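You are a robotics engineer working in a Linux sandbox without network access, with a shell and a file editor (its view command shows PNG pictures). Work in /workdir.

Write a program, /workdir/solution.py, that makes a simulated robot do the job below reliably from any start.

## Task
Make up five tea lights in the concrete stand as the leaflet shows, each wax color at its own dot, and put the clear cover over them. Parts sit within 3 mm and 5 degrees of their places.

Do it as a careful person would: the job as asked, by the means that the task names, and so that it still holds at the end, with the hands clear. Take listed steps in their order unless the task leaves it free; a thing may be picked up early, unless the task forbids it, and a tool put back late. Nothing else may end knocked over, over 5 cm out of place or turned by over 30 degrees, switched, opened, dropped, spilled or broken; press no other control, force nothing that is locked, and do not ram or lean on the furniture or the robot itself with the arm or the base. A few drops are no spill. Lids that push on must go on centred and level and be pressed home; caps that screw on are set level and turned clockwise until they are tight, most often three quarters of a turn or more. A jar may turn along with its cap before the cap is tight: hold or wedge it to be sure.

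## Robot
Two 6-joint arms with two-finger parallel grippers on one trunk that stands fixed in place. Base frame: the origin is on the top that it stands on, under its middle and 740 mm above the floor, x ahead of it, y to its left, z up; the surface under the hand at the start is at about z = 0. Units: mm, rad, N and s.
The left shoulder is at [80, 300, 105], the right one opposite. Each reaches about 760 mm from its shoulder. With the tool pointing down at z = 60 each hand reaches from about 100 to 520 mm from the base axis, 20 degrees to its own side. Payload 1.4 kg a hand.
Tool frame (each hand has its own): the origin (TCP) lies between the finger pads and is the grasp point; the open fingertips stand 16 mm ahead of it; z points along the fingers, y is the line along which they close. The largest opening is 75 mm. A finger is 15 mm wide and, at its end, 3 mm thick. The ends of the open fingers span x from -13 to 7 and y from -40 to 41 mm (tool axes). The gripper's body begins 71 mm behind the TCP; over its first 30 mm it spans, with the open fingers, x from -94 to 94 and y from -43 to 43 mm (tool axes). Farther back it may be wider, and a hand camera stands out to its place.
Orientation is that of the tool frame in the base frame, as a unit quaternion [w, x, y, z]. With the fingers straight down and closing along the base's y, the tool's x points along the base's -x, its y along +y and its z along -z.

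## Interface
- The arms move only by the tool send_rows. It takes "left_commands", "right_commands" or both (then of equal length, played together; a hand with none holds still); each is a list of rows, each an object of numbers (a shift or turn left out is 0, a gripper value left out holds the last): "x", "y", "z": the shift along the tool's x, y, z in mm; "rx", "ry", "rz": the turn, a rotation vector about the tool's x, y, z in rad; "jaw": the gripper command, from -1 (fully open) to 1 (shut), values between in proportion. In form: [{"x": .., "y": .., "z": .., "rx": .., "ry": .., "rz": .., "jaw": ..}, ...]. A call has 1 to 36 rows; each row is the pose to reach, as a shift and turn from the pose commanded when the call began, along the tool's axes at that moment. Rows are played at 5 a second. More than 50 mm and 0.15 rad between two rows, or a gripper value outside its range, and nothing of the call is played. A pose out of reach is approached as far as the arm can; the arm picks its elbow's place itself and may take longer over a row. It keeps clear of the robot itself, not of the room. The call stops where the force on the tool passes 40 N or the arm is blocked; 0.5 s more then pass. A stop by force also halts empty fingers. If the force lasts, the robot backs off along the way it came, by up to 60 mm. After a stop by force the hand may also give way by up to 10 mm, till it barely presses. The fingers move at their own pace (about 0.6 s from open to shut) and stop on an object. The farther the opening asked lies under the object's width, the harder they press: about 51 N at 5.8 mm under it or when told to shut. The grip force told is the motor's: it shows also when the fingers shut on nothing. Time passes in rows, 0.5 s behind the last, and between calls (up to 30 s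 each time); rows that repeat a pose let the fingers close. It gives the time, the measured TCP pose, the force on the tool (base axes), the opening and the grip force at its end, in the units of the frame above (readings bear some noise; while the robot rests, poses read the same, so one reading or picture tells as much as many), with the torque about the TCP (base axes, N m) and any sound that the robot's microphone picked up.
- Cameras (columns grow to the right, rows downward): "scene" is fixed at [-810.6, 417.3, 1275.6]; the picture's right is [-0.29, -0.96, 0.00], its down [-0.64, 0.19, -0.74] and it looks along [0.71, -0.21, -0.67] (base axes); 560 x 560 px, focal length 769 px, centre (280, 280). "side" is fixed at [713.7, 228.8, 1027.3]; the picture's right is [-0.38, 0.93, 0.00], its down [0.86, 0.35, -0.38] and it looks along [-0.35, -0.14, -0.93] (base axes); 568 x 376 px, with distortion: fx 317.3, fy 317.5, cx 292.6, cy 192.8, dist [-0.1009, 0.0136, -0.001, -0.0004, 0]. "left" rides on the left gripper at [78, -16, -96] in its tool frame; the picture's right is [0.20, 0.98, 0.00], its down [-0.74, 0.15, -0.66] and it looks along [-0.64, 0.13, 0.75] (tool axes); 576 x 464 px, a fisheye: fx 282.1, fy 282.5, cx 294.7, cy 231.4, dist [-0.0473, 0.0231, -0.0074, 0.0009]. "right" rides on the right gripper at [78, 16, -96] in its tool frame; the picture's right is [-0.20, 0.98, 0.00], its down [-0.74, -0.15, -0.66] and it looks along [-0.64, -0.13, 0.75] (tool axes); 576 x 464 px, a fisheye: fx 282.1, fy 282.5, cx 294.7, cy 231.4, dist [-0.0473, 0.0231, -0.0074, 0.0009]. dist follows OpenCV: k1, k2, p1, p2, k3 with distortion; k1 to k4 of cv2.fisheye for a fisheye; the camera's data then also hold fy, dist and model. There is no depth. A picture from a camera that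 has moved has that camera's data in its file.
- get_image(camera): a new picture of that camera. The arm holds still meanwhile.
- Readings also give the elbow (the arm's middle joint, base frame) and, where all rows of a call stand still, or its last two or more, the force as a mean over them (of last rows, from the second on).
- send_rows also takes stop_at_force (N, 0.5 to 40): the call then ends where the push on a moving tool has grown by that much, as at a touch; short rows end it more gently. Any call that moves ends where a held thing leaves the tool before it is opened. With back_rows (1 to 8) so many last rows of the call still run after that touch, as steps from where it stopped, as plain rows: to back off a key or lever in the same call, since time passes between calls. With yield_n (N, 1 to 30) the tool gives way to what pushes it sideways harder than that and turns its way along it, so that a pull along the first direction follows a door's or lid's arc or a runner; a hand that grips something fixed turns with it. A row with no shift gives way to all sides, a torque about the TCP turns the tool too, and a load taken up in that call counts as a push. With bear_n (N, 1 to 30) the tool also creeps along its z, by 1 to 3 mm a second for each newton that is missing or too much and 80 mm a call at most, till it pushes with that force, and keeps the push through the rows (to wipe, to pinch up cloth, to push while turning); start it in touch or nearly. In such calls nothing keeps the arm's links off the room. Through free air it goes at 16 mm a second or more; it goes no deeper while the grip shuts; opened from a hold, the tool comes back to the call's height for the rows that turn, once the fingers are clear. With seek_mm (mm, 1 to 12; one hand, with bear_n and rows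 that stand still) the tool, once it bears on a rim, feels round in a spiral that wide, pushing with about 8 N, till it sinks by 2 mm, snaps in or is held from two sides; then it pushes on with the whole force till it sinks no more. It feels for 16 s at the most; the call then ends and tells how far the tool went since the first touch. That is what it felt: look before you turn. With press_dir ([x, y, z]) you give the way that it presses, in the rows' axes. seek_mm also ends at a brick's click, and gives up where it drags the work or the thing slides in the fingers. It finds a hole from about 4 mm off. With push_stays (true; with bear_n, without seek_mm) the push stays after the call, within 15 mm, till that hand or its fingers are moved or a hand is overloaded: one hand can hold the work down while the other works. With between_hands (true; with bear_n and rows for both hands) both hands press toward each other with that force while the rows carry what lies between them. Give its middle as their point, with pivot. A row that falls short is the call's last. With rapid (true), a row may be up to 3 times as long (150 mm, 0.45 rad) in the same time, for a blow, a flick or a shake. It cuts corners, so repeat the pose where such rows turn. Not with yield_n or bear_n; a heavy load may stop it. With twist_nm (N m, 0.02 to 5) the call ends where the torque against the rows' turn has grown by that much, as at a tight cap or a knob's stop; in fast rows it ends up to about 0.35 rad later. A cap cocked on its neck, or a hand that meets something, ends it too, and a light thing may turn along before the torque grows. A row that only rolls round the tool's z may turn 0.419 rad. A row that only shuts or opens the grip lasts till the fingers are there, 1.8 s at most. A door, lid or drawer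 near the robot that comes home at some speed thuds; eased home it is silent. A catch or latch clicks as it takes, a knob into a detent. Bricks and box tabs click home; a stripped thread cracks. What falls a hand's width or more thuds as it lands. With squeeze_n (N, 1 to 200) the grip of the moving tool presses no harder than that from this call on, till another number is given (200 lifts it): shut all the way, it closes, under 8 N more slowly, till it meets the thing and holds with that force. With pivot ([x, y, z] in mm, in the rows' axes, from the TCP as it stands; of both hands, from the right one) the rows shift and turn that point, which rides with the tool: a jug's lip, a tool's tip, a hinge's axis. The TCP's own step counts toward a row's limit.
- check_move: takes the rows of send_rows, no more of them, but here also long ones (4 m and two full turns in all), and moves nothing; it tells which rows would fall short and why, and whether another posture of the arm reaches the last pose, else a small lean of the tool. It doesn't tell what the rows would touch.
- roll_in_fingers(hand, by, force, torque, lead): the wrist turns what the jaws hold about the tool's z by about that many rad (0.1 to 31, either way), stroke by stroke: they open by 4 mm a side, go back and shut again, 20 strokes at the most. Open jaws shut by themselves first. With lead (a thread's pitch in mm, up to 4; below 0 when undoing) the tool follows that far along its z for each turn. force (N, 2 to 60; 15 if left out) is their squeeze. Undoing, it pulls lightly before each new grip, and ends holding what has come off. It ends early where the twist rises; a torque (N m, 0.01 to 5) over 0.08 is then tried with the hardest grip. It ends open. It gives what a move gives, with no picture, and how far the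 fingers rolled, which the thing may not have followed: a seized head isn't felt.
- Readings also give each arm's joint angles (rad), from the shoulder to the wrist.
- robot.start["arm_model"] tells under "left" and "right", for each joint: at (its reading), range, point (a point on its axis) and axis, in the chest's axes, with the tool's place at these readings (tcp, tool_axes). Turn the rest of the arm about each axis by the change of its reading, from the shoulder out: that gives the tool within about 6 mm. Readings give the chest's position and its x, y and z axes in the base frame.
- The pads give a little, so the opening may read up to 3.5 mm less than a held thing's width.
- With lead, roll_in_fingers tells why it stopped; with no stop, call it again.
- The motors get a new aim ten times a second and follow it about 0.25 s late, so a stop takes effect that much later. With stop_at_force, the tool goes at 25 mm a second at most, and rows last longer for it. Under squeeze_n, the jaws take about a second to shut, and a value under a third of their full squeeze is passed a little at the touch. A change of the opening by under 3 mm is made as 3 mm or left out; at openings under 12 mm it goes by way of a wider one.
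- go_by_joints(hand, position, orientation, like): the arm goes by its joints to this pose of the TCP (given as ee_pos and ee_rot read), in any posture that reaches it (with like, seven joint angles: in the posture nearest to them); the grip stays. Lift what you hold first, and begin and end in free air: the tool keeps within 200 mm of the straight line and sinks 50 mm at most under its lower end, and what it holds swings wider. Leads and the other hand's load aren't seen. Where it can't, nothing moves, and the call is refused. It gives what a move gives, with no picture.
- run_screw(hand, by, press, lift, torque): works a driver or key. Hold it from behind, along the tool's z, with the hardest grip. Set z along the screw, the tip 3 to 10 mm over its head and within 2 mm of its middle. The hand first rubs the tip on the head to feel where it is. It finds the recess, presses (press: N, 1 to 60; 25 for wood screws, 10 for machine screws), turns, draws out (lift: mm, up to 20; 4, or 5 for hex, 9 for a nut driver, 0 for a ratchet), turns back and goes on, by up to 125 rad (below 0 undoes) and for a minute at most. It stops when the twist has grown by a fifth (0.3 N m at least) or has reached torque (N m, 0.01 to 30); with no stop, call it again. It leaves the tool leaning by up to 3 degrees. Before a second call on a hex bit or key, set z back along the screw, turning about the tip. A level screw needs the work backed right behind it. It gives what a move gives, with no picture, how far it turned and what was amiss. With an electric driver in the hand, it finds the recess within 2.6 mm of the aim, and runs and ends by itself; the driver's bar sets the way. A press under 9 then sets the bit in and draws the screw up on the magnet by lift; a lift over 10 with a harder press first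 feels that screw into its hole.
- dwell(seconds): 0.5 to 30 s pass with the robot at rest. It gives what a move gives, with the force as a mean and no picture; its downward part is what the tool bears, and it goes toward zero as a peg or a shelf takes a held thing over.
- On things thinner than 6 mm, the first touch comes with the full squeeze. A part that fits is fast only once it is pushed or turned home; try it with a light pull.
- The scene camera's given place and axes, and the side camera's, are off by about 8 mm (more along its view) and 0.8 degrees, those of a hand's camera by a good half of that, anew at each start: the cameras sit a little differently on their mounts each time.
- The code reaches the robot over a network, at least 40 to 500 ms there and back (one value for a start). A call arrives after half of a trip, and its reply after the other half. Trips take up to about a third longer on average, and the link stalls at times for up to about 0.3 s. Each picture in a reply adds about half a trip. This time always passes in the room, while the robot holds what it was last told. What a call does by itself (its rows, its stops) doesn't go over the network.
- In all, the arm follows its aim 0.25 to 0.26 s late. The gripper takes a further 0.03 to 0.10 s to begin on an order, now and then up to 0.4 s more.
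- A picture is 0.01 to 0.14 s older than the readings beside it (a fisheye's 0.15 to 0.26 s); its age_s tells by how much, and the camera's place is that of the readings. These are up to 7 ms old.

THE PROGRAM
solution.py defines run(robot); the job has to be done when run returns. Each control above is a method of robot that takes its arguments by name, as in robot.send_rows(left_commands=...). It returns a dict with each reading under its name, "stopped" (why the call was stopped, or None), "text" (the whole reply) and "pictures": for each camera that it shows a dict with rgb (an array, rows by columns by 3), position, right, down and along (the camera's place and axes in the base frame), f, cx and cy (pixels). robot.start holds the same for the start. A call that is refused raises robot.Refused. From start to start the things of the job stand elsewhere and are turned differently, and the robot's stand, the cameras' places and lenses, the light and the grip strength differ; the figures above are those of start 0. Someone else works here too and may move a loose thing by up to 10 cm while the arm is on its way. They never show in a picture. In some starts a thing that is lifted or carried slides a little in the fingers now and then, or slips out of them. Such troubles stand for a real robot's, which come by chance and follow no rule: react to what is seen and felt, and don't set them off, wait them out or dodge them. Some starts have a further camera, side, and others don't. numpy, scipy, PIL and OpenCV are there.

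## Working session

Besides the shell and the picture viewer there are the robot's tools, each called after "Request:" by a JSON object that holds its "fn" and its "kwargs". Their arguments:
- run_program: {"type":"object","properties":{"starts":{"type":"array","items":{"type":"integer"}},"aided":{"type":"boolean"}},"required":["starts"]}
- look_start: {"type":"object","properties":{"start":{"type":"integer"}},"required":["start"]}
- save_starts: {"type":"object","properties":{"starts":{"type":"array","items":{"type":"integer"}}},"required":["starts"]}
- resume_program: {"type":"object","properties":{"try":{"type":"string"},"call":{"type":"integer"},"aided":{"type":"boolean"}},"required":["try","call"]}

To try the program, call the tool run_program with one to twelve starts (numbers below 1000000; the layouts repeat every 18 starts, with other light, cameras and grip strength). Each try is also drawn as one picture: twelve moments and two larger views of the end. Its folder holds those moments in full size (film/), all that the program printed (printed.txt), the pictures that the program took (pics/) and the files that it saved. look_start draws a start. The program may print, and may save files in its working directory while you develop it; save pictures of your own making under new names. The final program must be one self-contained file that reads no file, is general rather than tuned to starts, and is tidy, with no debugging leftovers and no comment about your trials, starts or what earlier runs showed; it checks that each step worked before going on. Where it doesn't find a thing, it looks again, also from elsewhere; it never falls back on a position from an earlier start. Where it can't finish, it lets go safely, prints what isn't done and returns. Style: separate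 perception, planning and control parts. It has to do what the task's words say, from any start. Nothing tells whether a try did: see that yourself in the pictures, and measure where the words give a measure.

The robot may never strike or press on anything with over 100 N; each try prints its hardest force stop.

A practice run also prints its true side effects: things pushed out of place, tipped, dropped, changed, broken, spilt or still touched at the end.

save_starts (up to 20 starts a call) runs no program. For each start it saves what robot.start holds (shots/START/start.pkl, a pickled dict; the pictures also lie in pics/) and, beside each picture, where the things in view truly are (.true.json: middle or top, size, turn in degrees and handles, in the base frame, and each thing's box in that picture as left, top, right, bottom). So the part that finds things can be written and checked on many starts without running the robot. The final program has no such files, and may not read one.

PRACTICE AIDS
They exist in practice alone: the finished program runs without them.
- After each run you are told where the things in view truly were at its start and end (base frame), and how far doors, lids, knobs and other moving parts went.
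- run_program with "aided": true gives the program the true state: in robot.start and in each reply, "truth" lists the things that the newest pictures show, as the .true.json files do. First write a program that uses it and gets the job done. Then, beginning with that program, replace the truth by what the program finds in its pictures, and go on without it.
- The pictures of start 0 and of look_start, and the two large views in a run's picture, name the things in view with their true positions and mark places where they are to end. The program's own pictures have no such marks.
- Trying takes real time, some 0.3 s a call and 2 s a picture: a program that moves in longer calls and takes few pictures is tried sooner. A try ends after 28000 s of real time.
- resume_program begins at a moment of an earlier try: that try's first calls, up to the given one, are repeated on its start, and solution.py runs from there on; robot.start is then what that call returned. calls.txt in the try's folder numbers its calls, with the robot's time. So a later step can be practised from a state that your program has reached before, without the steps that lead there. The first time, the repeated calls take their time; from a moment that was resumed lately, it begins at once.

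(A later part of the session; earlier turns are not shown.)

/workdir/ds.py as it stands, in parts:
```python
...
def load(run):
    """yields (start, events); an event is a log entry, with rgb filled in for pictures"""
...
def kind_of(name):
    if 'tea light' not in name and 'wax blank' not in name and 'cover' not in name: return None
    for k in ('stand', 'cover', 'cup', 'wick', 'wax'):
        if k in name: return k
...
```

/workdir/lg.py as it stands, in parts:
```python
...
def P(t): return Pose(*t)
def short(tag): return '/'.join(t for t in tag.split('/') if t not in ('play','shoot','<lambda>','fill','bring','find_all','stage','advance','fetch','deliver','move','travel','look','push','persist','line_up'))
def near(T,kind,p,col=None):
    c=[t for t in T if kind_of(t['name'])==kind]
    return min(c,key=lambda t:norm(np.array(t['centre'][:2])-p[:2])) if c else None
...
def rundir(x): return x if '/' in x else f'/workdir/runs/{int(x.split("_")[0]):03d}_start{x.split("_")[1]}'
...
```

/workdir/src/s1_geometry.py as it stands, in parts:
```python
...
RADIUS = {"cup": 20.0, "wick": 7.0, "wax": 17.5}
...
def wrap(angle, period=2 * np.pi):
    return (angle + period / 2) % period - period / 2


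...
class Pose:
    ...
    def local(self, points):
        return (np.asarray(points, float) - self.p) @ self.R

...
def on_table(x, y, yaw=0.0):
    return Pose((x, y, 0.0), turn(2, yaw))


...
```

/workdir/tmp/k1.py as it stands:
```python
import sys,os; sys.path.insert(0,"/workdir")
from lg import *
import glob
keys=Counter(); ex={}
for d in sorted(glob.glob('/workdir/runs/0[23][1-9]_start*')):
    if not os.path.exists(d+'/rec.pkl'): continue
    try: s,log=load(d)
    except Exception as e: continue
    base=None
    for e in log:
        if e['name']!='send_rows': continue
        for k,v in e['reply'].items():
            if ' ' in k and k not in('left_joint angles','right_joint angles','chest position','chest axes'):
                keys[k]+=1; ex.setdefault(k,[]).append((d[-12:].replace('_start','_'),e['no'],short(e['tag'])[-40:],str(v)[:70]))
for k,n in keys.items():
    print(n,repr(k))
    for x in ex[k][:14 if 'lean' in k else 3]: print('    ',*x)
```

Request:
{"fn": "run_program", "kwargs": {"starts": [138,145,148,149,150,151,152,153,154,155,158,162], "aided": true}}

```text
start 138: the program ran to its end; ended at 782 s after 392 calls; force stops 0; side effects: none; picture: runs/032_start138/film.png
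truly, at the start (base frame, mm): concrete tea light stand middle [347.0, 231.0, 9.0], turned -123.0 degrees; tea light cup middle [397.0, 137.0, 11.0], turned -40.0 degrees; tea light cup middle [496.0, 520.0, 11.0], turned -84.0 degrees; tea light cup middle [236.0, 308.0, 11.0], turned -10.0 degrees; tea light cup middle [273.0, 376.0, 11.0], turned 175.0 degrees; tea light cup middle [385.0, 501.0, 11.0], turned 85.0 degrees; tea light wick middle [616.0, 317.0, 16.0], turned 106.0 degrees; tea light wick middle [521.0, 311.0, 16.0], turned -12.0 degrees; tea light wick middle [186.0, 128.0, 16.0], turned 104.0 degrees; tea light wick middle [327.0, 88.0, 16.0], turned -91.0 degrees; tea light wick middle [89.0, 175.0, 16.0], turned 155.0 degrees; pink wax blank middle [229.0, 91.0, 10.0], turned 100.0 degrees; yellow wax blank middle [301.0, -41.0, 10.0], turned 15.0 degrees; green wax blank middle [184.0, 221.0, 10.0], turned -121.0 degrees; blue wax blank middle [136.0, 258.0, 10.0], turned -131.0 degrees; purple wax blank middle [195.0, -41.0, 10.0], turned -30.0 degrees
truly, at the end (base frame, mm): concrete tea light stand middle [347.0, 231.0, 9.0], turned -123.0 degrees; tea light cup middle [294.0, 151.0, 21.0], turned -55.0 degrees; tea light cup middle [400.0, 311.0, 21.0], turned 124.0 degrees; tea light cup middle [321.0, 191.0, 21.0], turned -59.0 degrees; tea light cup middle [347.0, 231.0, 21.0], turned 148.0 degrees; tea light cup middle [374.0, 271.0, 21.0], turned 32.0 degrees; tea light wick middle [294.0, 152.0, 28.0], turned -114.0 degrees; pink wax blank middle [400.0, 311.0, 23.0], turned -116.0 degrees; yellow wax blank middle [374.0, 271.0, 23.0], turned 123.0 degrees; green wax blank middle [347.0, 231.0, 23.0], turned 167.0 degrees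; blue wax blank middle [321.0, 191.0, 23.0], turned 145.0 degrees; purple wax blank middle [294.0, 151.0, 23.0], turned -66.0 degrees; clear dust cover middle [347.0, 230.0, 29.0], turned 57.0 degrees; leaflet middle [561.0, -29.0, 133.0], turned -136.0 degrees
#368 top 4.1 1.0
#391 felt 49.9
#392 [392 calls 883s cpu 57s 362MB vm]

start 145: the program ran to its end; ended at 1063 s after 520 calls; force stops 0; side effects: none; picture: runs/032_start145/film.png
truly, at the start (base frame, mm): concrete tea light stand middle [311.0, -53.0, 9.0], turned 180.0 degrees; tea light cup middle [647.0, -128.0, 11.0], turned 113.0 degrees; tea light cup middle [639.0, 158.0, 11.0], turned 10.0 degrees; tea light cup middle [752.0, -117.0, 11.0], turned 171.0 degrees; tea light cup middle [513.0, -6.0, 11.0], turned 101.0 degrees; tea light cup middle [417.0, 51.0, 11.0], turned -103.0 degrees; tea light wick middle [565.0, 48.0, 16.0], turned 77.0 degrees; tea light wick middle [325.0, 225.0, 16.0], turned 53.0 degrees; tea light wick middle [616.0, 34.0, 16.0], turned -117.0 degrees; tea light wick middle [222.0, 107.0, 16.0], turned -125.0 degrees; tea light wick middle [268.0, -216.0, 16.0], turned 169.0 degrees; pink wax blank middle [232.0, 194.0, 10.0], turned -55.0 degrees; yellow wax blank middle [230.0, 55.0, 10.0], turned -147.0 degrees; green wax blank middle [135.0, -105.0, 10.0], turned -70.0 degrees; blue wax blank middle [329.0, 127.0, 10.0], turned 133.0 degrees; purple wax blank middle [105.0, 61.0, 10.0], turned -63.0 degrees
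truly, at the end (base frame, mm): concrete tea light stand middle [311.0, -53.0, 9.0], turned 179.0 degrees; tea light cup middle [310.0, -53.0, 21.0], turned 149.0 degrees; tea light cup middle [358.0, -54.0, 21.0], turned -67.0 degrees; tea light cup middle [407.0, -54.0, 21.0], turned -150.0 degrees; tea light cup middle [262.0, -53.0, 21.0], turned -90.0 degrees; tea light cup middle [215.0, -53.0, 21.0], turned 68.0 degrees; tea light wick middle [310.0, -53.0, 28.0], turned 52.0 degrees; tea light wick middle [359.0, -54.0, 28.0], turned 125.0 degrees; tea light wick middle [407.0, -53.0, 28.0], turned 88.0 degrees; tea light wick middle [262.0, -52.0, 28.0], turned 149.0 degrees; tea light wick middle [215.0, -53.0, 28.0], turned -96.0 degrees; pink wax blank middle [406.0, -54.0, 23.0], turned -67.0 degrees; yellow wax blank middle [358.0, -53.0, 23.0], turned 117.0 degrees; green wax blank middle [311.0, -52.0, 23.0], turned -177.0 degrees; blue wax blank middle [262.0, -53.0, 23.0], turned 25.0 degrees; purple wax blank middle [215.0, -53.0, 23.0], turned -15.0 degrees
#87 Setback: the cup has slid in the fingers.
#175 Setback: the cup has slid in the fingers.
#208 Setback: the right arm was stopped on its way (stopped in row 1 (right hand): the held thing left the tool; the commanded pose is now the measured one).
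#496 top 3.8 0.0
#519 felt 50.4
#520 [520 calls 1114s cpu 84s 323MB vm]

start 148: the program ran to its end; ended at 1034 s after 508 calls; force stops 0; side effects: none; picture: runs/032_start148/film.png
truly, at the start (base frame, mm): concrete tea light stand middle [399.0, 169.0, 9.0], turned -136.0 degrees; tea light cup middle [298.0, 224.0, 11.0], turned 110.0 degrees; tea light cup middle [558.0, 317.0, 11.0], turned -143.0 degrees; tea light cup middle [648.0, 525.0, 11.0], turned 84.0 degrees; tea light cup middle [754.0, 239.0, 11.0], turned -99.0 degrees; tea light cup middle [660.0, 225.0, 11.0], turned 66.0 degrees; tea light wick middle [246.0, 161.0, 16.0], turned -52.0 degrees; tea light wick middle [620.0, 268.0, 16.0], turned -74.0 degrees; tea light wick middle [248.0, -120.0, 16.0], turned 127.0 degrees; tea light wick middle [254.0, 292.0, 16.0], turned -17.0 degrees; tea light wick middle [212.0, -69.0, 16.0], turned 165.0 degrees; pink wax blank middle [478.0, 36.0, 10.0], turned 5.0 degrees; yellow wax blank middle [258.0, -181.0, 10.0], turned -56.0 degrees; green wax blank middle [175.0, 70.0, 10.0], turned 122.0 degrees; blue wax blank middle [367.0, 324.0, 10.0], turned 65.0 degrees; purple wax blank middle [261.0, -31.0, 10.0], turned -19.0 degrees
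truly, at the end (base frame, mm): concrete tea light stand middle [399.0, 168.0, 9.0], turned -136.0 degrees; tea light cup middle [330.0, 102.0, 21.0], turned 91.0 degrees; tea light cup middle [365.0, 135.0, 21.0], turned 77.0 degrees; tea light cup middle [468.0, 236.0, 21.0], turned -15.0 degrees; tea light cup middle [434.0, 202.0, 21.0], turned 148.0 degrees; tea light cup middle [399.0, 169.0, 21.0], turned 66.0 degrees; tea light wick middle [329.0, 103.0, 28.0], turned -86.0 degrees; pink wax blank middle [467.0, 236.0, 23.0], turned -127.0 degrees; yellow wax blank middle [434.0, 201.0, 23.0], turned -8.0 degrees; green wax blank middle [398.0, 169.0, 23.0], turned 98.0 degrees; blue wax blank middle [364.0, 135.0, 23.0], turned -31.0 degrees; purple wax blank middle [330.0, 103.0, 23.0], turned -55.0 degrees; clear dust cover middle [399.0, 168.0, 29.0], turned -136.0 degrees
#50 Setback: the cup isn't seen where it was.
#94 Setback: the cup has slid in the fingers.
#482 top 5.2 0.0
#507 felt 50.5
#508 [508 calls 1099s cpu 78s 574MB vm]

start 149: the program ran to its end; ended at 798 s after 393 calls; force stops 0; side effects: none; picture: runs/032_start149/film.png
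truly, at the start (base frame, mm): concrete tea light stand middle [316.0, 163.0, 9.0], turned 48.0 degrees; tea light cup middle [640.0, 247.0, 11.0], turned 89.0 degrees; tea light cup middle [350.0, 343.0, 11.0], turned -108.0 degrees; tea light cup middle [401.0, 389.0, 11.0], turned 49.0 degrees; tea light cup middle [491.0, 445.0, 11.0], turned 166.0 degrees; tea light cup middle [552.0, 297.0, 11.0], turned 179.0 degrees; tea light wick middle [458.0, 100.0, 16.0], turned 99.0 degrees; tea light wick middle [295.0, 252.0, 16.0], turned -40.0 degrees; tea light wick middle [38.0, 137.0, 16.0], turned -12.0 degrees; tea light wick middle [111.0, -17.0, 16.0], turned 39.0 degrees; tea light wick middle [167.0, 3.0, 16.0], turned 154.0 degrees; pink wax blank middle [228.0, 256.0, 10.0], turned 148.0 degrees; yellow wax blank middle [126.0, 126.0, 10.0], turned 127.0 degrees; green wax blank middle [243.0, -91.0, 10.0], turned -142.0 degrees; blue wax blank middle [209.0, -33.0, 10.0], turned -95.0 degrees; purple wax blank middle [151.0, 50.0, 10.0], turned -53.0 degrees
truly, at the end (base frame, mm): concrete tea light stand middle [316.0, 162.0, 9.0], turned 48.0 degrees; tea light cup middle [380.0, 233.0, 21.0], turned 55.0 degrees; tea light cup middle [251.0, 92.0, 21.0], turned -172.0 degrees; tea light cup middle [283.0, 127.0, 21.0], turned -17.0 degrees; tea light cup middle [349.0, 198.0, 21.0], turned 67.0 degrees; tea light cup middle [316.0, 163.0, 21.0], turned 56.0 degrees; tea light wick middle [283.0, 127.0, 28.0], turned 173.0 degrees; tea light wick middle [251.0, 91.0, 28.0], turned -77.0 degrees; tea light wick middle [348.0, 198.0, 28.0], turned 111.0 degrees; tea light wick middle [316.0, 163.0, 28.0], turned -158.0 degrees; pink wax blank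 middle [251.0, 92.0, 23.0], turned 64.0 degrees; yellow wax blank middle [282.0, 127.0, 23.0], turned 114.0 degrees; green wax blank middle [317.0, 163.0, 23.0], turned 97.0 degrees; blue wax blank middle [348.0, 198.0, 23.0], turned 13.0 degrees; purple wax blank middle [379.0, 233.0, 23.0], turned 114.0 degrees; clear dust cover middle [316.0, 162.0, 29.0], turned -132.0 degrees
#83 Setback: the cup has slid in the fingers.
#369 top 3.8 2.0
#392 felt 49.9
#393 [393 calls 870s cpu 59s 266MB vm]

start 150: the program ran to its end; ended at 1374 s after 552 calls; force stops 0; side effects: none; picture: runs/032_start150/film.png
truly, at the start (base frame, mm): concrete tea light stand middle [410.0, -30.0, 9.0], turned 173.0 degrees; tea light cup middle [741.0, -58.0, 11.0], turned -179.0 degrees; tea light cup middle [633.0, 130.0, 11.0], turned 65.0 degrees; tea light cup middle [690.0, -187.0, 11.0], turned -142.0 degrees; tea light cup middle [476.0, 129.0, 11.0], turned -100.0 degrees; tea light cup middle [554.0, 120.0, 11.0], turned 160.0 degrees; tea light wick middle [380.0, 154.0, 16.0], turned -35.0 degrees; tea light wick middle [524.0, -113.0, 16.0], turned -154.0 degrees; tea light wick middle [261.0, -177.0, 16.0], turned -126.0 degrees; tea light wick middle [167.0, -46.0, 16.0], turned 47.0 degrees; tea light wick middle [271.0, -132.0, 16.0], turned 95.0 degrees; pink wax blank middle [239.0, -7.0, 10.0], turned -64.0 degrees; yellow wax blank middle [200.0, -147.0, 10.0], turned 173.0 degrees; green wax blank middle [112.0, -68.0, 10.0], turned -132.0 degrees; blue wax blank middle [299.0, 111.0, 10.0], turned -158.0 degrees; purple wax blank middle [372.0, 75.0, 10.0], turned -33.0 degrees
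truly, at the end (base frame, mm): concrete tea light stand middle [410.0, -30.0, 9.0], turned 173.0 degrees; tea light cup middle [362.0, -24.0, 21.0], turned -146.0 degrees; tea light cup middle [314.0, -19.0, 21.0], turned 92.0 degrees; tea light cup middle [409.0, -30.0, 21.0], turned 69.0 degrees; tea light cup middle [505.0, -41.0, 21.0], turned -107.0 degrees; tea light cup middle [458.0, -35.0, 21.0], turned 136.0 degrees; tea light wick middle [409.0, -30.0, 28.0], turned -167.0 degrees; tea light wick middle [505.0, -41.0, 28.0], turned -141.0 degrees; tea light wick middle [362.0, -24.0, 28.0], turned -62.0 degrees; tea light wick middle [314.0, -19.0, 28.0], turned 81.0 degrees; tea light wick middle [459.0, -35.0, 28.0], turned -24.0 degrees; pink wax blank middle [504.0, -41.0, 23.0], turned -82.0 degrees; yellow wax blank middle [458.0, -35.0, 23.0], turned 40.0 degrees; green wax blank middle [409.0, -30.0, 23.0], turned -72.0 degrees; blue wax blank middle [361.0, -23.0, 23.0], turned 106.0 degrees; purple wax blank middle [314.0, -20.0, 23.0], turned -141.0 degrees
#50 Setback: the cup isn't seen where it was.
#120 Setback: the fingers didn't close on the cup.
#144 Setback: the fingers didn't close on the cup.
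#520 top 3.5 1.0
#551 felt 51.1
#552 [552 calls 1326s cpu 89s 347MB vm]

start 151: the program ran to its end; ended at 925 s after 445 calls; force stops 0; side effects: none; picture: runs/032_start151/film.png
truly, at the start (base frame, mm): concrete tea light stand middle [399.0, 181.0, 9.0], turned -138.0 degrees; tea light cup middle [452.0, 4.0, 11.0], turned -24.0 degrees; tea light cup middle [313.0, 377.0, 11.0], turned 85.0 degrees; tea light cup middle [752.0, 222.0, 11.0], turned 68.0 degrees; tea light cup middle [403.0, 302.0, 11.0], turned 87.0 degrees; tea light cup middle [552.0, 386.0, 11.0], turned -103.0 degrees; tea light wick middle [251.0, 270.0, 16.0], turned 157.0 degrees; tea light wick middle [224.0, 81.0, 16.0], turned 144.0 degrees; tea light wick middle [532.0, 106.0, 16.0], turned -134.0 degrees; tea light wick middle [335.0, -49.0, 16.0], turned 101.0 degrees; tea light wick middle [337.0, 277.0, 16.0], turned -173.0 degrees; pink wax blank middle [320.0, -101.0, 10.0], turned 53.0 degrees; yellow wax blank middle [229.0, -212.0, 10.0], turned 98.0 degrees; green wax blank middle [234.0, -30.0, 10.0], turned 109.0 degrees; blue wax blank middle [120.0, 154.0, 10.0], turned 25.0 degrees; purple wax blank middle [167.0, 46.0, 10.0], turned 17.0 degrees
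truly, at the end (base frame, mm): concrete tea light stand middle [399.0, 181.0, 9.0], turned -138.0 degrees; tea light cup middle [363.0, 149.0, 21.0], turned -121.0 degrees; tea light cup middle [399.0, 181.0, 21.0], turned 46.0 degrees; tea light cup middle [470.0, 246.0, 21.0], turned 39.0 degrees; tea light cup middle [328.0, 116.0, 21.0], turned 27.0 degrees; tea light cup middle [434.0, 213.0, 21.0], turned 127.0 degrees; tea light wick middle [363.0, 149.0, 28.0], turned -96.0 degrees; tea light wick middle [327.0, 116.0, 28.0], turned 114.0 degrees; pink wax blank middle [470.0, 246.0, 23.0], turned -54.0 degrees; yellow wax blank middle [435.0, 213.0, 23.0], turned -67.0 degrees; green wax blank middle [399.0, 181.0, 23.0], turned 85.0 degrees; blue wax blank middle [362.0, 149.0, 23.0], turned -21.0 degrees; purple wax blank middle [328.0, 116.0, 23.0], turned -20.0 degrees; clear dust cover middle [399.0, 180.0, 29.0], turned -138.0 degrees; leaflet middle [593.0, -71.0, 133.0], turned -137.0 degrees
#123 Setback: the cup has slid in the fingers.
#417 top 4.2 0.0
#444 felt 50.5
#445 [445 calls 995s cpu 65s 372MB vm]

start 152: the program ran to its end; ended at 1173 s after 563 calls; force stops 0; side effects: none; picture: runs/032_start152/film.png
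truly, at the start (base frame, mm): concrete tea light stand middle [333.0, -30.0, 9.0], turned -178.0 degrees; tea light cup middle [324.0, 89.0, 11.0], turned 18.0 degrees; tea light cup middle [556.0, -21.0, 11.0], turned 158.0 degrees; tea light cup middle [723.0, 102.0, 11.0], turned 151.0 degrees; tea light cup middle [557.0, 49.0, 11.0], turned 167.0 degrees; tea light cup middle [621.0, 28.0, 11.0], turned -91.0 degrees; tea light wick middle [273.0, 47.0, 16.0], turned 123.0 degrees; tea light wick middle [486.0, 63.0, 16.0], turned 37.0 degrees; tea light wick middle [266.0, -210.0, 16.0], turned -82.0 degrees; tea light wick middle [122.0, 41.0, 16.0], turned 142.0 degrees; tea light wick middle [459.0, -86.0, 16.0], turned 99.0 degrees; pink wax blank middle [29.0, -84.0, 10.0], turned 50.0 degrees; yellow wax blank middle [196.0, 195.0, 10.0], turned -112.0 degrees; green wax blank middle [98.0, -137.0, 10.0], turned 7.0 degrees; blue wax blank middle [111.0, -76.0, 10.0], turned -52.0 degrees; purple wax blank middle [178.0, 92.0, 10.0], turned -6.0 degrees
truly, at the end (base frame, mm): concrete tea light stand middle [334.0, -30.0, 9.0], turned -178.0 degrees; tea light cup middle [239.0, -32.0, 21.0], turned -46.0 degrees; tea light cup middle [286.0, -31.0, 21.0], turned -157.0 degrees; tea light cup middle [430.0, -27.0, 21.0], turned -79.0 degrees; tea light cup middle [334.0, -29.0, 21.0], turned 132.0 degrees; tea light cup middle [382.0, -28.0, 21.0], turned 145.0 degrees; tea light wick middle [239.0, -32.0, 28.0], turned 46.0 degrees; tea light wick middle [334.0, -29.0, 28.0], turned -106.0 degrees; tea light wick middle [382.0, -28.0, 28.0], turned -141.0 degrees; tea light wick middle [430.0, -27.0, 28.0], turned -14.0 degrees; tea light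 wick middle [285.0, -30.0, 28.0], turned 65.0 degrees; pink wax blank middle [431.0, -26.0, 23.0], turned -10.0 degrees; yellow wax blank middle [381.0, -28.0, 23.0], turned -17.0 degrees; green wax blank middle [333.0, -30.0, 23.0], turned 28.0 degrees; blue wax blank middle [286.0, -31.0, 23.0], turned -156.0 degrees; purple wax blank middle [239.0, -32.0, 23.0], turned -81.0 degrees
#133 swinging
#169 swinging
#171 Setback: the cup isn't seen where it was.
#180 swinging
#187 swinging
#463 top 4.3 0.5
#479 Setback: the cover doesn't go right down.
#496 Setback: the cover doesn't go right down.
#511 Setback: the cover doesn't go right down.
#533 top 4.2 0.5
#562 felt 50.4
#563 [563 calls 1299s cpu 82s 326MB vm]

start 153: the program ran to its end; ended at 908 s after 471 calls; force stops 0; side effects: none; picture: runs/032_start153/film.png
truly, at the start (base frame, mm): concrete tea light stand middle [425.0, 179.0, 9.0], turned -137.0 degrees; tea light cup middle [305.0, 317.0, 11.0], turned -132.0 degrees; tea light cup middle [667.0, 403.0, 11.0], turned 108.0 degrees; tea light cup middle [383.0, 404.0, 11.0], turned 58.0 degrees; tea light cup middle [403.0, 312.0, 11.0], turned 140.0 degrees; tea light cup middle [578.0, 311.0, 11.0], turned 83.0 degrees; tea light wick middle [533.0, 518.0, 16.0], turned -163.0 degrees; tea light wick middle [260.0, 166.0, 16.0], turned 72.0 degrees; tea light wick middle [209.0, 173.0, 16.0], turned 31.0 degrees; tea light wick middle [232.0, 214.0, 16.0], turned 2.0 degrees; tea light wick middle [327.0, -21.0, 16.0], turned -122.0 degrees; pink wax blank middle [232.0, -18.0, 10.0], turned -88.0 degrees; yellow wax blank middle [80.0, -83.0, 10.0], turned 172.0 degrees; green wax blank middle [275.0, -101.0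, 10.0], turned -84.0 degrees; blue wax blank middle [323.0, -226.0, 10.0], turned -175.0 degrees; purple wax blank middle [349.0, 245.0, 10.0], turned 55.0 degrees
truly, at the end (base frame, mm): concrete tea light stand middle [425.0, 179.0, 9.0], turned -137.0 degrees; tea light cup middle [390.0, 146.0, 21.0], turned 177.0 degrees; tea light cup middle [495.0, 246.0, 21.0], turned 163.0 degrees; tea light cup middle [460.0, 212.0, 21.0], turned -40.0 degrees; tea light cup middle [355.0, 114.0, 21.0], turned 74.0 degrees; tea light cup middle [425.0, 179.0, 21.0], turned -41.0 degrees; tea light wick middle [354.0, 114.0, 28.0], turned 23.0 degrees; tea light wick middle [389.0, 146.0, 28.0], turned -19.0 degrees; pink wax blank middle [494.0, 245.0, 23.0], turned 68.0 degrees; yellow wax blank middle [460.0, 212.0, 23.0], turned -7.0 degrees; green wax blank middle [425.0, 179.0, 23.0], turned -35.0 degrees; blue wax blank middle [390.0, 146.0, 23.0], turned -122.0 degrees; purple wax blank middle [355.0, 114.0, 23.0], turned -24.0 degrees; clear dust cover middle [425.0, 178.0, 29.0], turned -137.0 degrees; leaflet middle [596.0, -31.0, 133.0], turned -134.0 degrees
#370 Setback: the right arm was stopped on its way (stopped in row 7 (right hand): the held thing left the tool; the commanded pose is now the measured one).
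#441 top 3.9 3.0
#443 top 3.9 0.0
#470 felt 50.5
#471 [471 calls 995s cpu 64s 623MB vm]

start 154: the program ran to its end; ended at 910 s after 480 calls; force stops 0; side effects: none; picture: runs/032_start154/film.png
truly, at the start (base frame, mm): concrete tea light stand middle [378.0, 222.0, 9.0], turned -136.0 degrees; tea light cup middle [397.0, 403.0, 11.0], turned -55.0 degrees; tea light cup middle [526.0, 332.0, 11.0], turned 18.0 degrees; tea light cup middle [603.0, 484.0, 11.0], turned 29.0 degrees; tea light cup middle [397.0, 517.0, 11.0], turned -90.0 degrees; tea light cup middle [659.0, 397.0, 11.0], turned -102.0 degrees; tea light wick middle [654.0, 199.0, 16.0], turned 175.0 degrees; tea light wick middle [492.0, 377.0, 16.0], turned 124.0 degrees; tea light wick middle [201.0, -67.0, 16.0], turned 55.0 degrees; tea light wick middle [145.0, 203.0, 16.0], turned 18.0 degrees; pink wax blank middle [217.0, 21.0, 10.0], turned 154.0 degrees; yellow wax blank middle [145.0, 5.0, 10.0], turned -46.0 degrees; green wax blank middle [325.0, -25.0, 10.0], turned -65.0 degrees; blue wax blank middle [319.0, 337.0, 10.0], turned -95.0 degrees; purple wax blank middle [89.0, 85.0, 10.0], turned -112.0 degrees; clear dust cover middle [432.0, 112.0, 21.0], turned 38.0 degrees
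truly, at the end (base frame, mm): concrete tea light stand middle [377.0, 221.0, 9.0], turned -136.0 degrees; tea light cup middle [308.0, 155.0, 21.0], turned -116.0 degrees; tea light cup middle [342.0, 188.0, 21.0], turned -107.0 degrees; tea light cup middle [446.0, 288.0, 21.0], turned -3.0 degrees; tea light cup middle [377.0, 221.0, 21.0], turned -138.0 degrees; tea light cup middle [412.0, 255.0, 21.0], turned -118.0 degrees; tea light wick middle [308.0, 155.0, 28.0], turned 135.0 degrees; pink wax blank middle [447.0, 288.0, 23.0], turned -157.0 degrees; yellow wax blank middle [412.0, 254.0, 23.0], turned 14.0 degrees; green wax blank middle [376.0, 222.0, 23.0], turned 19.0 degrees; blue wax blank middle [342.0, 188.0, 23.0], turned -179.0 degrees; purple wax blank middle [308.0, 155.0, 23.0], turned -125.0 degrees; clear dust cover middle [377.0, 221.0, 29.0], turned 44.0 degrees; leaflet middle [533.0, -79.0, 133.0], turned -131.0 degrees
#452 top 3.8 2.0
#479 felt 50.5
#480 [480 calls 985s cpu 69s 250MB vm]

start 155: the program ran to its end; ended at 1118 s after 546 calls; force stops 0; side effects: none; picture: runs/032_start155/film.png
truly, at the start (base frame, mm): concrete tea light stand middle [397.0, -58.0, 9.0], turned -179.0 degrees; tea light cup middle [338.0, 21.0, 11.0], turned 87.0 degrees; tea light cup middle [447.0, 76.0, 11.0], turned -70.0 degrees; tea light cup middle [759.0, 96.0, 11.0], turned -120.0 degrees; tea light cup middle [766.0, -20.0, 11.0], turned -137.0 degrees; tea light cup middle [613.0, -63.0, 11.0], turned 24.0 degrees; tea light wick middle [693.0, -103.0, 16.0], turned 142.0 degrees; tea light wick middle [271.0, 57.0, 16.0], turned -169.0 degrees; tea light wick middle [675.0, 51.0, 16.0], turned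 22.0 degrees; pink wax blank middle [182.0, -7.0, 10.0], turned 27.0 degrees; yellow wax blank middle [265.0, 188.0, 10.0], turned -31.0 degrees; green wax blank middle [158.0, -72.0, 10.0], turned -18.0 degrees; blue wax blank middle [594.0, 56.0, 10.0], turned 98.0 degrees; purple wax blank middle [76.0, -70.0, 10.0], turned 62.0 degrees; clear dust cover middle [400.0, -145.0, 21.0], turned 178.0 degrees; leaflet middle [427.0, -352.0, 133.0], turned 178.0 degrees
truly, at the end (base frame, mm): concrete tea light stand middle [397.0, -58.0, 9.0], turned -179.0 degrees; tea light cup middle [301.0, -60.0, 21.0], turned -161.0 degrees; tea light cup middle [348.0, -59.0, 21.0], turned -82.0 degrees; tea light cup middle [493.0, -56.0, 21.0], turned -164.0 degrees; tea light cup middle [445.0, -57.0, 21.0], turned 83.0 degrees; tea light cup middle [397.0, -58.0, 21.0], turned 1.0 degrees; tea light wick middle [301.0, -60.0, 28.0], turned -37.0 degrees; tea light wick middle [397.0, -58.0, 28.0], turned -34.0 degrees; tea light wick middle [348.0, -58.0, 28.0], turned 44.0 degrees; pink wax blank middle [493.0, -56.0, 23.0], turned 27.0 degrees; yellow wax blank middle [444.0, -57.0, 23.0], turned 65.0 degrees; green wax blank middle [398.0, -58.0, 23.0], turned -123.0 degrees; blue wax blank middle [348.0, -59.0, 23.0], turned 74.0 degrees; purple wax blank middle [301.0, -61.0, 23.0], turned 170.0 degrees; clear dust cover middle [396.0, -58.0, 29.0], turned -179.0 degrees; leaflet middle [427.0, -352.0, 133.0], turned 178.0 degrees
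#87 Setback: the cup has slid in the fingers.
#185 Setback: the cup has slid in the fingers.
#502 Setback: the cover isn't seen where it was.
#522 top 3.9 0.0
#545 felt 50.2
#546 [546 calls 1184s cpu 86s 563MB vm]

start 158: the program ran to its end; ended at 1272 s after 581 calls; force stops 0; side effects: none; picture: runs/032_start158/film.png
truly, at the start (base frame, mm): concrete tea light stand middle [370.0, 199.0, 9.0], turned -135.0 degrees; tea light cup middle [319.0, 299.0, 11.0], turned 84.0 degrees; tea light cup middle [571.0, 388.0, 11.0], turned 176.0 degrees; tea light cup middle [608.0, 589.0, 11.0], turned 25.0 degrees; tea light cup middle [467.0, 423.0, 11.0], turned 75.0 degrees; tea light cup middle [636.0, 332.0, 11.0], turned -39.0 degrees; tea light wick middle [152.0, 39.0, 16.0], turned -23.0 degrees; tea light wick middle [703.0, 349.0, 16.0], turned 180.0 degrees; tea light wick middle [615.0, 167.0, 16.0], turned -135.0 degrees; tea light wick middle [181.0, 118.0, 16.0], turned -109.0 degrees; tea light wick middle [227.0, 174.0, 16.0], turned 162.0 degrees; pink wax blank middle [221.0, 5.0, 10.0], turned -180.0 degrees; yellow wax blank middle [425.0, -12.0, 10.0], turned 152.0 degrees; green wax blank middle [269.0, 60.0, 10.0], turned -73.0 degrees; blue wax blank middle [310.0, -141.0, 10.0], turned 28.0 degrees; purple wax blank middle [533.0, 99.0, 10.0], turned 119.0 degrees
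truly, at the end (base frame, mm): concrete tea light stand middle [369.0, 199.0, 9.0], turned -135.0 degrees; tea light cup middle [301.0, 131.0, 21.0], turned 34.0 degrees; tea light cup middle [369.0, 199.0, 21.0], turned 33.0 degrees; tea light cup middle [438.0, 267.0, 21.0], turned -60.0 degrees; tea light cup middle [335.0, 165.0, 21.0], turned -26.0 degrees; tea light cup middle [403.0, 232.0, 21.0], turned -96.0 degrees; tea light wick middle [301.0, 131.0, 28.0], turned 136.0 degrees; pink wax blank middle [439.0, 267.0, 23.0], turned -24.0 degrees; yellow wax blank middle [403.0, 233.0, 23.0], turned 20.0 degrees; green wax blank middle [369.0, 199.0, 23.0], turned -121.0 degrees; blue wax blank middle [335.0, 165.0, 23.0], turned -104.0 degrees; purple wax blank middle [301.0, 131.0, 23.0], turned 167.0 degrees; clear dust cover middle [369.0, 198.0, 29.0], turned -135.0 degrees
#111 Setback: the cup has slid in the fingers.
#169 The cup doesn't seem to sit well in its place.
#309 Setback: the left hand met something on its way down.
#322 Setback: the left hand met something on its way down.
#348 The wick doesn't seem to sit well in its place.
#353 Setback: the left hand met something on its way down.
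#472 Setback: the wax has slid in the fingers.
#555 top 4.7 1.5
#580 felt 50.4
#581 Not confirmed: the cup at place 3 of the stand.
#581 Not confirmed: the wick at place 3 of the stand.
#581 [581 calls 1357s cpu 74s 277MB vm]

start 162: the program ran to its end; ended at 1210 s after 524 calls; force stops 0; side effects: none; picture: runs/032_start162/film.png
truly, at the start (base frame, mm): concrete tea light stand middle [416.0, -29.0, 9.0], turned -176.0 degrees; tea light cup middle [484.0, 194.0, 11.0], turned 19.0 degrees; tea light cup middle [533.0, 105.0, 11.0], turned 51.0 degrees; tea light cup middle [781.0, -65.0, 11.0], turned 97.0 degrees; tea light cup middle [633.0, 84.0, 11.0], turned 179.0 degrees; tea light cup middle [679.0, -112.0, 11.0], turned 9.0 degrees; tea light wick middle [657.0, -168.0, 16.0], turned 82.0 degrees; tea light wick middle [561.0, 50.0, 16.0], turned -109.0 degrees; tea light wick middle [446.0, -216.0, 16.0], turned 177.0 degrees; tea light wick middle [297.0, 192.0, 16.0], turned -134.0 degrees; tea light wick middle [252.0, 81.0, 16.0], turned 179.0 degrees; pink wax blank middle [393.0, 169.0, 10.0], turned 161.0 degrees; yellow wax blank middle [18.0, -115.0, 10.0], turned -44.0 degrees; green wax blank middle [349.0, 57.0, 10.0], turned -177.0 degrees; blue wax blank middle [437.0, 92.0, 10.0], turned 167.0 degrees; purple wax blank middle [183.0, 36.0, 10.0], turned 155.0 degrees
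truly, at the end (base frame, mm): concrete tea light stand middle [416.0, -30.0, 9.0], turned -176.0 degrees; tea light cup middle [368.0, -33.0, 21.0], turned -169.0 degrees; tea light cup middle [320.0, -38.0, 21.0], turned 22.0 degrees; tea light cup middle [511.0, -22.0, 21.0], turned 31.0 degrees; tea light cup middle [416.0, -30.0, 21.0], turned -134.0 degrees; tea light cup middle [464.0, -26.0, 21.0], turned -77.0 degrees; tea light wick middle [319.0, -38.0, 28.0], turned -169.0 degrees; tea light wick middle [368.0, -34.0, 28.0], turned -135.0 degrees; pink wax blank middle [512.0, -22.0, 23.0], turned 154.0 degrees; yellow wax blank middle [464.0, -25.0, 23.0], turned -164.0 degrees; green wax blank middle [416.0, -31.0, 23.0], turned 171.0 degrees; blue wax blank middle [368.0, -33.0, 23.0], turned -2.0 degrees; purple wax blank middle [320.0, -38.0, 23.0], turned -155.0 degrees; clear dust cover middle [415.0, -30.0, 29.0], turned -176.0 degrees; leaflet middle [335.0, -360.0, 133.0], turned -178.0 degrees
#71 Setback: the cup isn't seen where it was.
#429 Setback: the wax isn't seen where it was.
#496 top 3.2 0.5
#523 felt 51.1
#524 [524 calls 1249s cpu 88s 704MB vm]
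```

```bash
cd /workdir && diff -rq src bak/c15; cd tmp && cat fin.py ck.py | head -50; python3 fin.py 32 2>&1 | cut -c1-220; python3 k1.py 2>&1 | grep -A3 "leant" | grep 032_
```

```text
"""fin.py run : last true state of each part, in the stand's frame"""
from lg import *
def final(run):
    s,log=load(run); last=None; parts={}
    for e in log:
        T=e['reply'].get('truth',[]); S=[t for t in T if kind_of(t['name'])=='stand']
        if S: last=on_table(*S[0]['centre'][:2],np.radians(S[0]['yaw']))
        B=e.get('after')
        for t in T if last is not None and B and not B['load'] else []:
            k=kind_of(t['name']); l=last.local(t['centre'])
            if k in RADIUS and abs(l[1])<15 and abs(l[0])<120 and l[2]>15: parts.setdefault((k,int(round(l[0]/48))),[]).append((t['tilt'],t['centre'][2]))
    return parts
if __name__=='__main__':
  for run in sorted(glob.glob(f'/workdir/runs/{int(sys.argv[1]):03d}_*')):
    p=final(run); print(run[-3:],' | '.join(' '.join('>'.join(str(x) for x,_ in itertools.groupby(a for a,b in v)) for (k,i),v in sorted(p.items()) if k==kind) for kind in LAYERS))
"""history of cocked cups and stand moves"""
import sys; sys.path.insert(0,'/workdir')
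from lg import *
for run in sorted(sum((glob.glob(f'/workdir/runs/{int(a):03d}_*') for a in sys.argv[1:]),[])):
    s,log=load(run); hist={}; last=None; out=[]
    for e in log:
        T=e['reply'].get('truth',[]); st=near(T,'stand',np.zeros(3))
        if not st: continue
        S=on_table(*st['centre'][:2],np.radians(st['yaw']))
        if last is not None and norm(S([120,0,0])-last([120,0,0]))+norm(S([-120,0,0])-last([-120,0,0]))>5: out.append(f"#{e['no']} STAND {(S.p-last.p)[:2].round()} {np.degrees(wrap(S.yaw-last.yaw)):.0f}"); last=S
        last=last or S
        for t in T:
            if kind_of(t['name'])!='cup' or not 16<t['centre'][2]<31: continue
            l=S.local(t['centre']); k=int(round(l[0]/48))
            if abs(l[1])>20 or abs(k)>2 or 'put_in' in e['tag'] and k not in hist: continue
            c=t['tilt']>5
            if hist.get(k,False)!=c: out.append(f"#{e['no']} cup{k} tilt {t['tilt']} {short(e['tag'])[-14:]}")
            hist[k]=c
    if out: print(run[-12:].split('/')[-1],' | '.join(out))
138 0 0 0 0 0 | 0 0 0 0 0 | 0 0 0 0 0
145 0 0 0 0 0 | 0 0 0 0 0 | 0 0 0 0 0
148 0 0 0 0 0 | 0 0 0 0 0 | 0 0 0 0 0
149 0 0 0 0 0 | 0 0 0 0 0 | 0 0 0 0 0
150 0 0 0 0 0 | 0 0 0 0 0 | 0 0 0 0 0
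151 0 0 0 0 0 | 0 0 0 0 0 | 0 0 0 0 0
152 0 0 0 0 0 | 0 0 0 0 0 | 0 0 0 0 0
153 0 0 0 0 0 | 0 0 0 0 0 | 0 0 0 0 0
154 0 0 0 0 0 | 0 0 0 0 0 | 0 0 0 0 0
155 0 0 0 0 0 | 0 0 0 0 0 | 0 0 0 0 0
158 0 14>0>2>1>0>20>19>0 0 0 0 | 0 14>13>14>21>19>0 0 0 0 | 0 0 0 0 0
162 0 0 0 0 0 | 0 0 0 0 0 | 0 0 0 0 0
```

```bash
cd /workdir && python3 lg.py 32_158 148 182 | cut -c1-150; python3 lg.py 32_158 298 360 | grep -v PIC | cut -c1-150
```

```text
148    PIC put_in/sight
149 l put_in/glide 13 [-0.9  0.3  1.7] tcp [381.  234.1  62.6] p26 op 1.9 g 11.4 F [0.3, 1.3, 0.9] 
150    PIC put_in/sight
151 l put_in/glide 13 [-0.3  0.2  1. ] tcp [381.  234.5  62.5] p26 op 1.9 g 11.5 F [1.3, 0.9, 2.4] 
152    PIC put_in/sight
153 l put_in/glide 13 [-0.2  0.2  0.6] tcp [381.3 234.7  62.6] p26 op 1.9 g 11.4 F [1.8, 0.6, 0.6] 
154    PIC put_in/sight
155 l put_in/glide 13 [-0.3  0.4  0.4] tcp [381.3 234.   62.2] p26 op 1.9 g 11.2 F [0.5, 0.2, 2.1] 
156    PIC put_in/sight
157 l put_in/glide 13 [-4.1  0.3 10.1] tcp [382.2 235.7  50. ] p26 op 2.2 g 11.8 F [0.3, -0.5, 2.3] 
158    PIC put_in/sight
159 l put_in/glide 13 [0.2 0.2 0.2] tcp [382.7 236.1  49.8] p26 op 2.2 g 11.7 F [1.8, 1.4, 1.9] 
160    PIC put_in/sight
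161 l leave/release/grip 2 [0. 0. 0.] tcp [382.2 236.2  49.1] p26 op 13.0 g 0.0 F [-0.3, 0.4, 0.6] 
162 l leave/withdraw 5 [  1.8  -1.1 -17.7] tcp [380.4 238.1  61.7] p26 op 13.0 g 0.0 F [1.3, -0.9, -1.1] 
163    PIC leave/sees_seated
164 l leave/sees_seated/go 7 [ 14.6 -12.4   3.5] tcp [388.3 224.3  67.7] p25 op 75.0 g 0.1 F [-0.7, 0.1, 0.3] 
165 l leave/sees_seated/glide 13 [-2.3  2.8  1.3] tcp [386.7 224.6  63.4] p25 op 75.0 g 0.1 F [-2.0, 0.1, 0.8] 
166    PIC leave/sees_seated
167 l leave/sees_seated/go 9 [ 2.  26.9 -4.6] tcp [361.  231.3  68.8] p26 op 75.0 g 0.0 F [5.2, -0.3, -0.6] 
168 l leave/sees_seated/glide 13 [0.3 1.  1.2] tcp [360.5 232.8  68.4] p25 op 75.0 g 0.0 F [0.7, 0.0, -0.4] 
169    PIC leave/sees_seated
170 l leave/approach/go 6 [ -7.4 -17.6 -10.1] tcp [378.8 235.6  74.4] p26 op 16.7 g 0.0 F [-3.2, -1.1, 0.2] 
171    PIC leave/approach/sight
172 l leave/approach/glide 13 [-3.2  0.3 23.2] tcp [377.5 230.   52.2] p26 op 16.7 g 0.0 F [1.8, -0.8, -0.1] 
173    PIC leave/approach/sight
174 l leave/approach/glide 13 [-1.7 -0.  -0. ] tcp [379.5 231.5  51.2] p26 op 16.7 g 0.1 F [0.1, -0.8, -0.3] 
175    PIC leave/approach/sight
176 l leave/approach/glide 13 [-0.  -0.2  0.1] tcp [379.1 231.6  51.7] p26 op 16.7 g 0.0 F [-0.7, 0.8, -0.8] 
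177    PIC leave/approach/sight
178 l leave/close_on/grip 6 [0. 0. 0.] tcp [380.7 230.3  54.9] p26 op 0.3 g 14.1 F [-0.1, -0.2, 0.8] 
179 l leave/close_on/grip 2 [0. 0. 0.] tcp [380.5 230.4  54.8] p26 op 17.4 g 0.0 F [-0.5, 0.5, -0.1] 
180 l leave/withdraw 5 [  4.7  -1.8 -15.1] tcp [379.7 231.4  64.7] p27 op 17.4 g 0.0 F [1.7, -0.4, -0.8] 
181 l pick/approach/go 29 [-371.1  -85.7 -172.9] tcp [577.7 594.9  60.2] p36 op 17.4 g 0.0 F [0.6, -0.3, 0.2] 
182    PIC pick/approach/sight
298 l pick/take_up/withdraw 7 [ -0.1   1.  -53.4] tcp [147.   42.2  91.4] p3 op 1.2 g 10.7 F [-0.8, -0.2, -0.3] 
300 l put_in/go 21 [ 98.4 307.3  11.3] tcp [396.6 232.3  89.8] p3 op 1.2 g 10.9 F [0.8, 0.8, 0.8] 
302 l put_in/glide 13 [-0.7 -0.6 24.3] tcp [395.3 233.7  62.6] p3 op 1.2 g 10.8 F [-1.1, -0.4, -0.7] 
304 l put_in/glide 13 [ 0.1  0.4 -1.6] tcp [396.  233.4  66. ] p3 op 1.2 g 10.8 F [-1.6, 0.4, -0.2] 
306 l put_in/glide 13 [-0.  -0.2  0.8] tcp [395.6 233.9  64.9] p3 op 1.2 g 10.4 F [-0.1, -0.8, -1.3] 
308 l put_in/glide 13 [-0.2 -0.4 11.4] tcp [395.9 234.8  57.2] p3 op 1.6 g 11.2 F [-2.6, 1.4, 0.8] 
309 l dropped_into/grip 2 [0. 0. 0.] tcp [395.9 234.8  57.2] p3 op 1.6 g 11.7 F [-1.5, 1.8, 0.1] 
310 l recover/grip 2 [0. 0. 0.] tcp [395.9 234.8  57.2] p3 op 1.6 g 11.5 F [-2.0, 0.5, 0.6] 
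311 l recover/withdraw 7 [  0.4   2.1 -40.1] tcp [396.7 234.8  91.6] p3 op 1.6 g 11.6 F [2.1, -0.2, -0.5] 
312 r recover/grip 2 [0. 0. 0.] tcp [ 258.8 -308.8  169.9] p7 op 75.0 g 0.1 F [-0.1, -0.1, -0.2] 
313 l put_in/go 6 [-0.1 -1.3  5. ] tcp [395.  234.7  87.6] p3 op 1.6 g 11.8 F [4.2, -1.5, 1.0] 
315 l put_in/glide 13 [-0.5 -1.  23.7] tcp [396.5 234.2  64.3] p3 op 1.6 g 11.7 F [-0.5, 0.3, -0.1] 
317 l put_in/glide 13 [ 0.6  0.7 -0. ] tcp [396.9 233.6  65.1] p3 op 1.6 g 11.6 F [0.3, -0.6, 0.8] 
319 l put_in/glide 13 [ 0.1 -0.4  0.5] tcp [395.9 234.   62.7] p3 op 1.6 g 11.8 F [-1.5, 0.0, -0.6] 
321 l put_in/glide 13 [-0.  -0.3 10.6] tcp [396.  234.5  57.1] p3 op 1.6 g 9.3 F [0.1, -0.4, 1.3] 
322 l dropped_into/grip 2 [0. 0. 0.] tcp [395.9 234.6  57.1] p3 op 1.6 g 8.8 F [-0.6, 1.5, 0.6] 
323 l recover/grip 2 [0. 0. 0.] tcp [395.8 234.6  57. ] p3 op 1.6 g 9.2 F [-1.3, 0.0, 1.8] 
324 l recover/withdraw 7 [  0.5   1.7 -40.2] tcp [395.7 234.8  90. ] p3 op 1.6 g 9.8 F [0.1, -0.1, -1.2] 
325 r recover/grip 2 [0. 0. 0.] tcp [ 258.9 -308.8  169.9] p7 op 75.0 g 0.0 F [0.6, 0.2, 0.5] 
326 l put_in/go 6 [-0.1 -1.   5.1] tcp [396.  234.7  90.7] p3 op 1.6 g 10.2 F [0.5, 0.3, 0.8] 
328 l put_in/glide 13 [-0.3 -0.5 24.4] tcp [395.7 233.6  64. ] p3 op 1.6 g 10.1 F [-3.0, 0.2, -0.7] 
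330 l put_in/glide 13 [-0.   0.1 10.8] tcp [396.2 233.6  56.6] p2 op 1.6 g 9.1 F [0.2, 0.4, 1.9] 
332 l put_in/glide 13 [-0.3 -0.3  0.7] tcp [395.7 234.4  56.2] p3 op 1.6 g 9.1 F [1.9, 0.1, 1.7] 
334 l put_in/glide 13 [-0.3 -0.4  1.3] tcp [395.6 234.   55.5] p3 op 1.6 g 9.1 F [5.5, -0.9, 2.8] 
336 l put_in/glide 13 [ 0.6 -1.4  0.7] tcp [395.5 234.8  54.7] p3 op 1.2 g 8.7 F [1.6, -0.4, 2.8] 
338 l put_in/glide 13 [-0.   0.1  0.6] tcp [394.9 234.   54.4] p3 op 1.2 g 9.2 F [1.0, 0.1, 1.9] 
340 l leave/release/grip 2 [0. 0. 0.] tcp [395.1 234.4  53.1] p3 op 13.3 g 0.1 F [-0.1, -0.7, 1.9] 
341 l leave/withdraw 5 [ -0.2   0.9 -15.6] tcp [396.2 234.   64.4] p3 op 13.3 g 0.0 F [-2.7, 0.4, -0.9] 
343 l leave/sees_seated/go 6 [ 12.4 -14.9  -3.8] tcp [381.1 223.5  68.6] p3 op 74.7 g 0.0 F [1.8, -0.2, 0.4] 
344 l leave/sees_seated/glide 13 [0.5 1.9 4. ] tcp [381.1 222.   66.5] p3 op 74.7 g 0.1 F [-2.8, 1.6, -2.0] 
346 l leave/sees_seated/go 7 [-1.1 30.5 -5.2] tcp [386.6 249.3  70. ] p3 op 74.7 g 0.1 F [0.9, -0.5, 0.7] 
347 l leave/sees_seated/glide 13 [ 0.5 -2.3  2.4] tcp [386.5 249.8  69.2] p3 op 74.7 g 0.0 F [-2.8, -1.0, -0.8] 
349 l leave/approach/go 6 [-12.2 -15.8  -8.9] tcp [396.4 232.8  77.7] p3 op 20.1 g 0.0 F [-3.1, 1.0, -0.1] 
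351 l leave/approach/glide 13 [ 0.8  0.2 13.6] tcp [395.7 233.2  63.6] p3 op 20.1 g 0.1 F [0.7, 0.3, -0.5] 
353 l leave/approach/glide 13 [ 0.3 -0.2  9.6] tcp [395.3 234.8  59.1] p2 op 20.1 g 0.3 F [-0.9, 1.4, 1.8] 
354 l recover/grip 2 [0. 0. 0.] tcp [395.3 234.8  59.1] p2 op 20.1 g 0.4 F [-2.0, 0.6, 1.5] 
355 l recover/withdraw 5 [ -0.3   2.  -14.9] tcp [394.8 235.2  66.9] p3 op 20.1 g 0.0 F [-1.6, 0.9, -0.9] 
356 r recover/grip 2 [0. 0. 0.] tcp [ 258.9 -309.   170. ] p7 op 75.0 g 0.1 F [0.1, 0.6, -0.1] 
357 l pick/approach/go 24 [-259.9  167.4    4.1] tcp [677.1 351.   57.8] p42 op 20.1 g 0.0 F [3.8, -0.2, 0.4] 
359 l pick/approach/glide 13 [ 5.3 -0.4 12.7] tcp [682.9 352.9  44.1] p42 op 20.1 g 0.0 F [-1.6, -0.7, -0.1] 
```

```bash
cd /workdir/tmp && cat > h1.py <<'E'
import sys; sys.path.insert(0,'/workdir')
from lg import *
s,log=load(rundir(sys.argv[1])); pk=int(sys.argv[2]); last=None
for e in log:
    T=e['reply'].get('truth',[]); st=near(T,'stand',np.zeros(3))
    if not st or 'after' not in e: continue
    S=on_table(*st['centre'][:2],np.radians(st['yaw'])); row=[]
    for t in T:
        k=kind_of(t['name']); l=S.local(t['centre'])
        if k in RADIUS and abs(l[1])<20 and round(l[0]/48)==pk and 15<l[2]<45: row.append(f"{k} {(l-[48*pk,0,0]).round()} t{t['tilt']}")
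    B=e['after']; bs=[t for t in B['things'] if t[0]=='stand'][0]; BS=on_table(*bs[2]); 
    if abs(wrap(BS.yaw-S.yaw))>1.5: BS=BS@on_table(0,0,np.pi)
    bel=[f"{k} {(BS.local(P(p).p)[:2]-[48*pk,0]).round()} m{m}" for k,p,x,hi,m in B['seated'] if round(BS.local(P(p).p)[0]/48)==pk]
    if row and (row,bel)!=last and int(sys.argv[3])<=e['no']<=int(sys.argv[4]): print(e['no'],short(e['tag'])[-18:],*row,'| bel',*bel)
    last=(row,bel)
E
python3 h1.py 32_158 -1 140 520 | cut -c1-170 | awk 'NR<22 || NR%3==0' | head -50; python3 ../lg.py 32_158 -z 146 160 163 173 177 303
```

```text
Traceback (most recent call last):
  File "/workdir/tmp/h1.py", line 11, in <module>
    B=e['after']; bs=[t for t in B['things'] if t[0]=='stand'][0]; BS=on_table(*bs[2]);
                     ~~~~~~~~~~~~~~~~~~~~~~~~~~~~~~~~~~~~~~~~~^^^
IndexError: list index out of range
```

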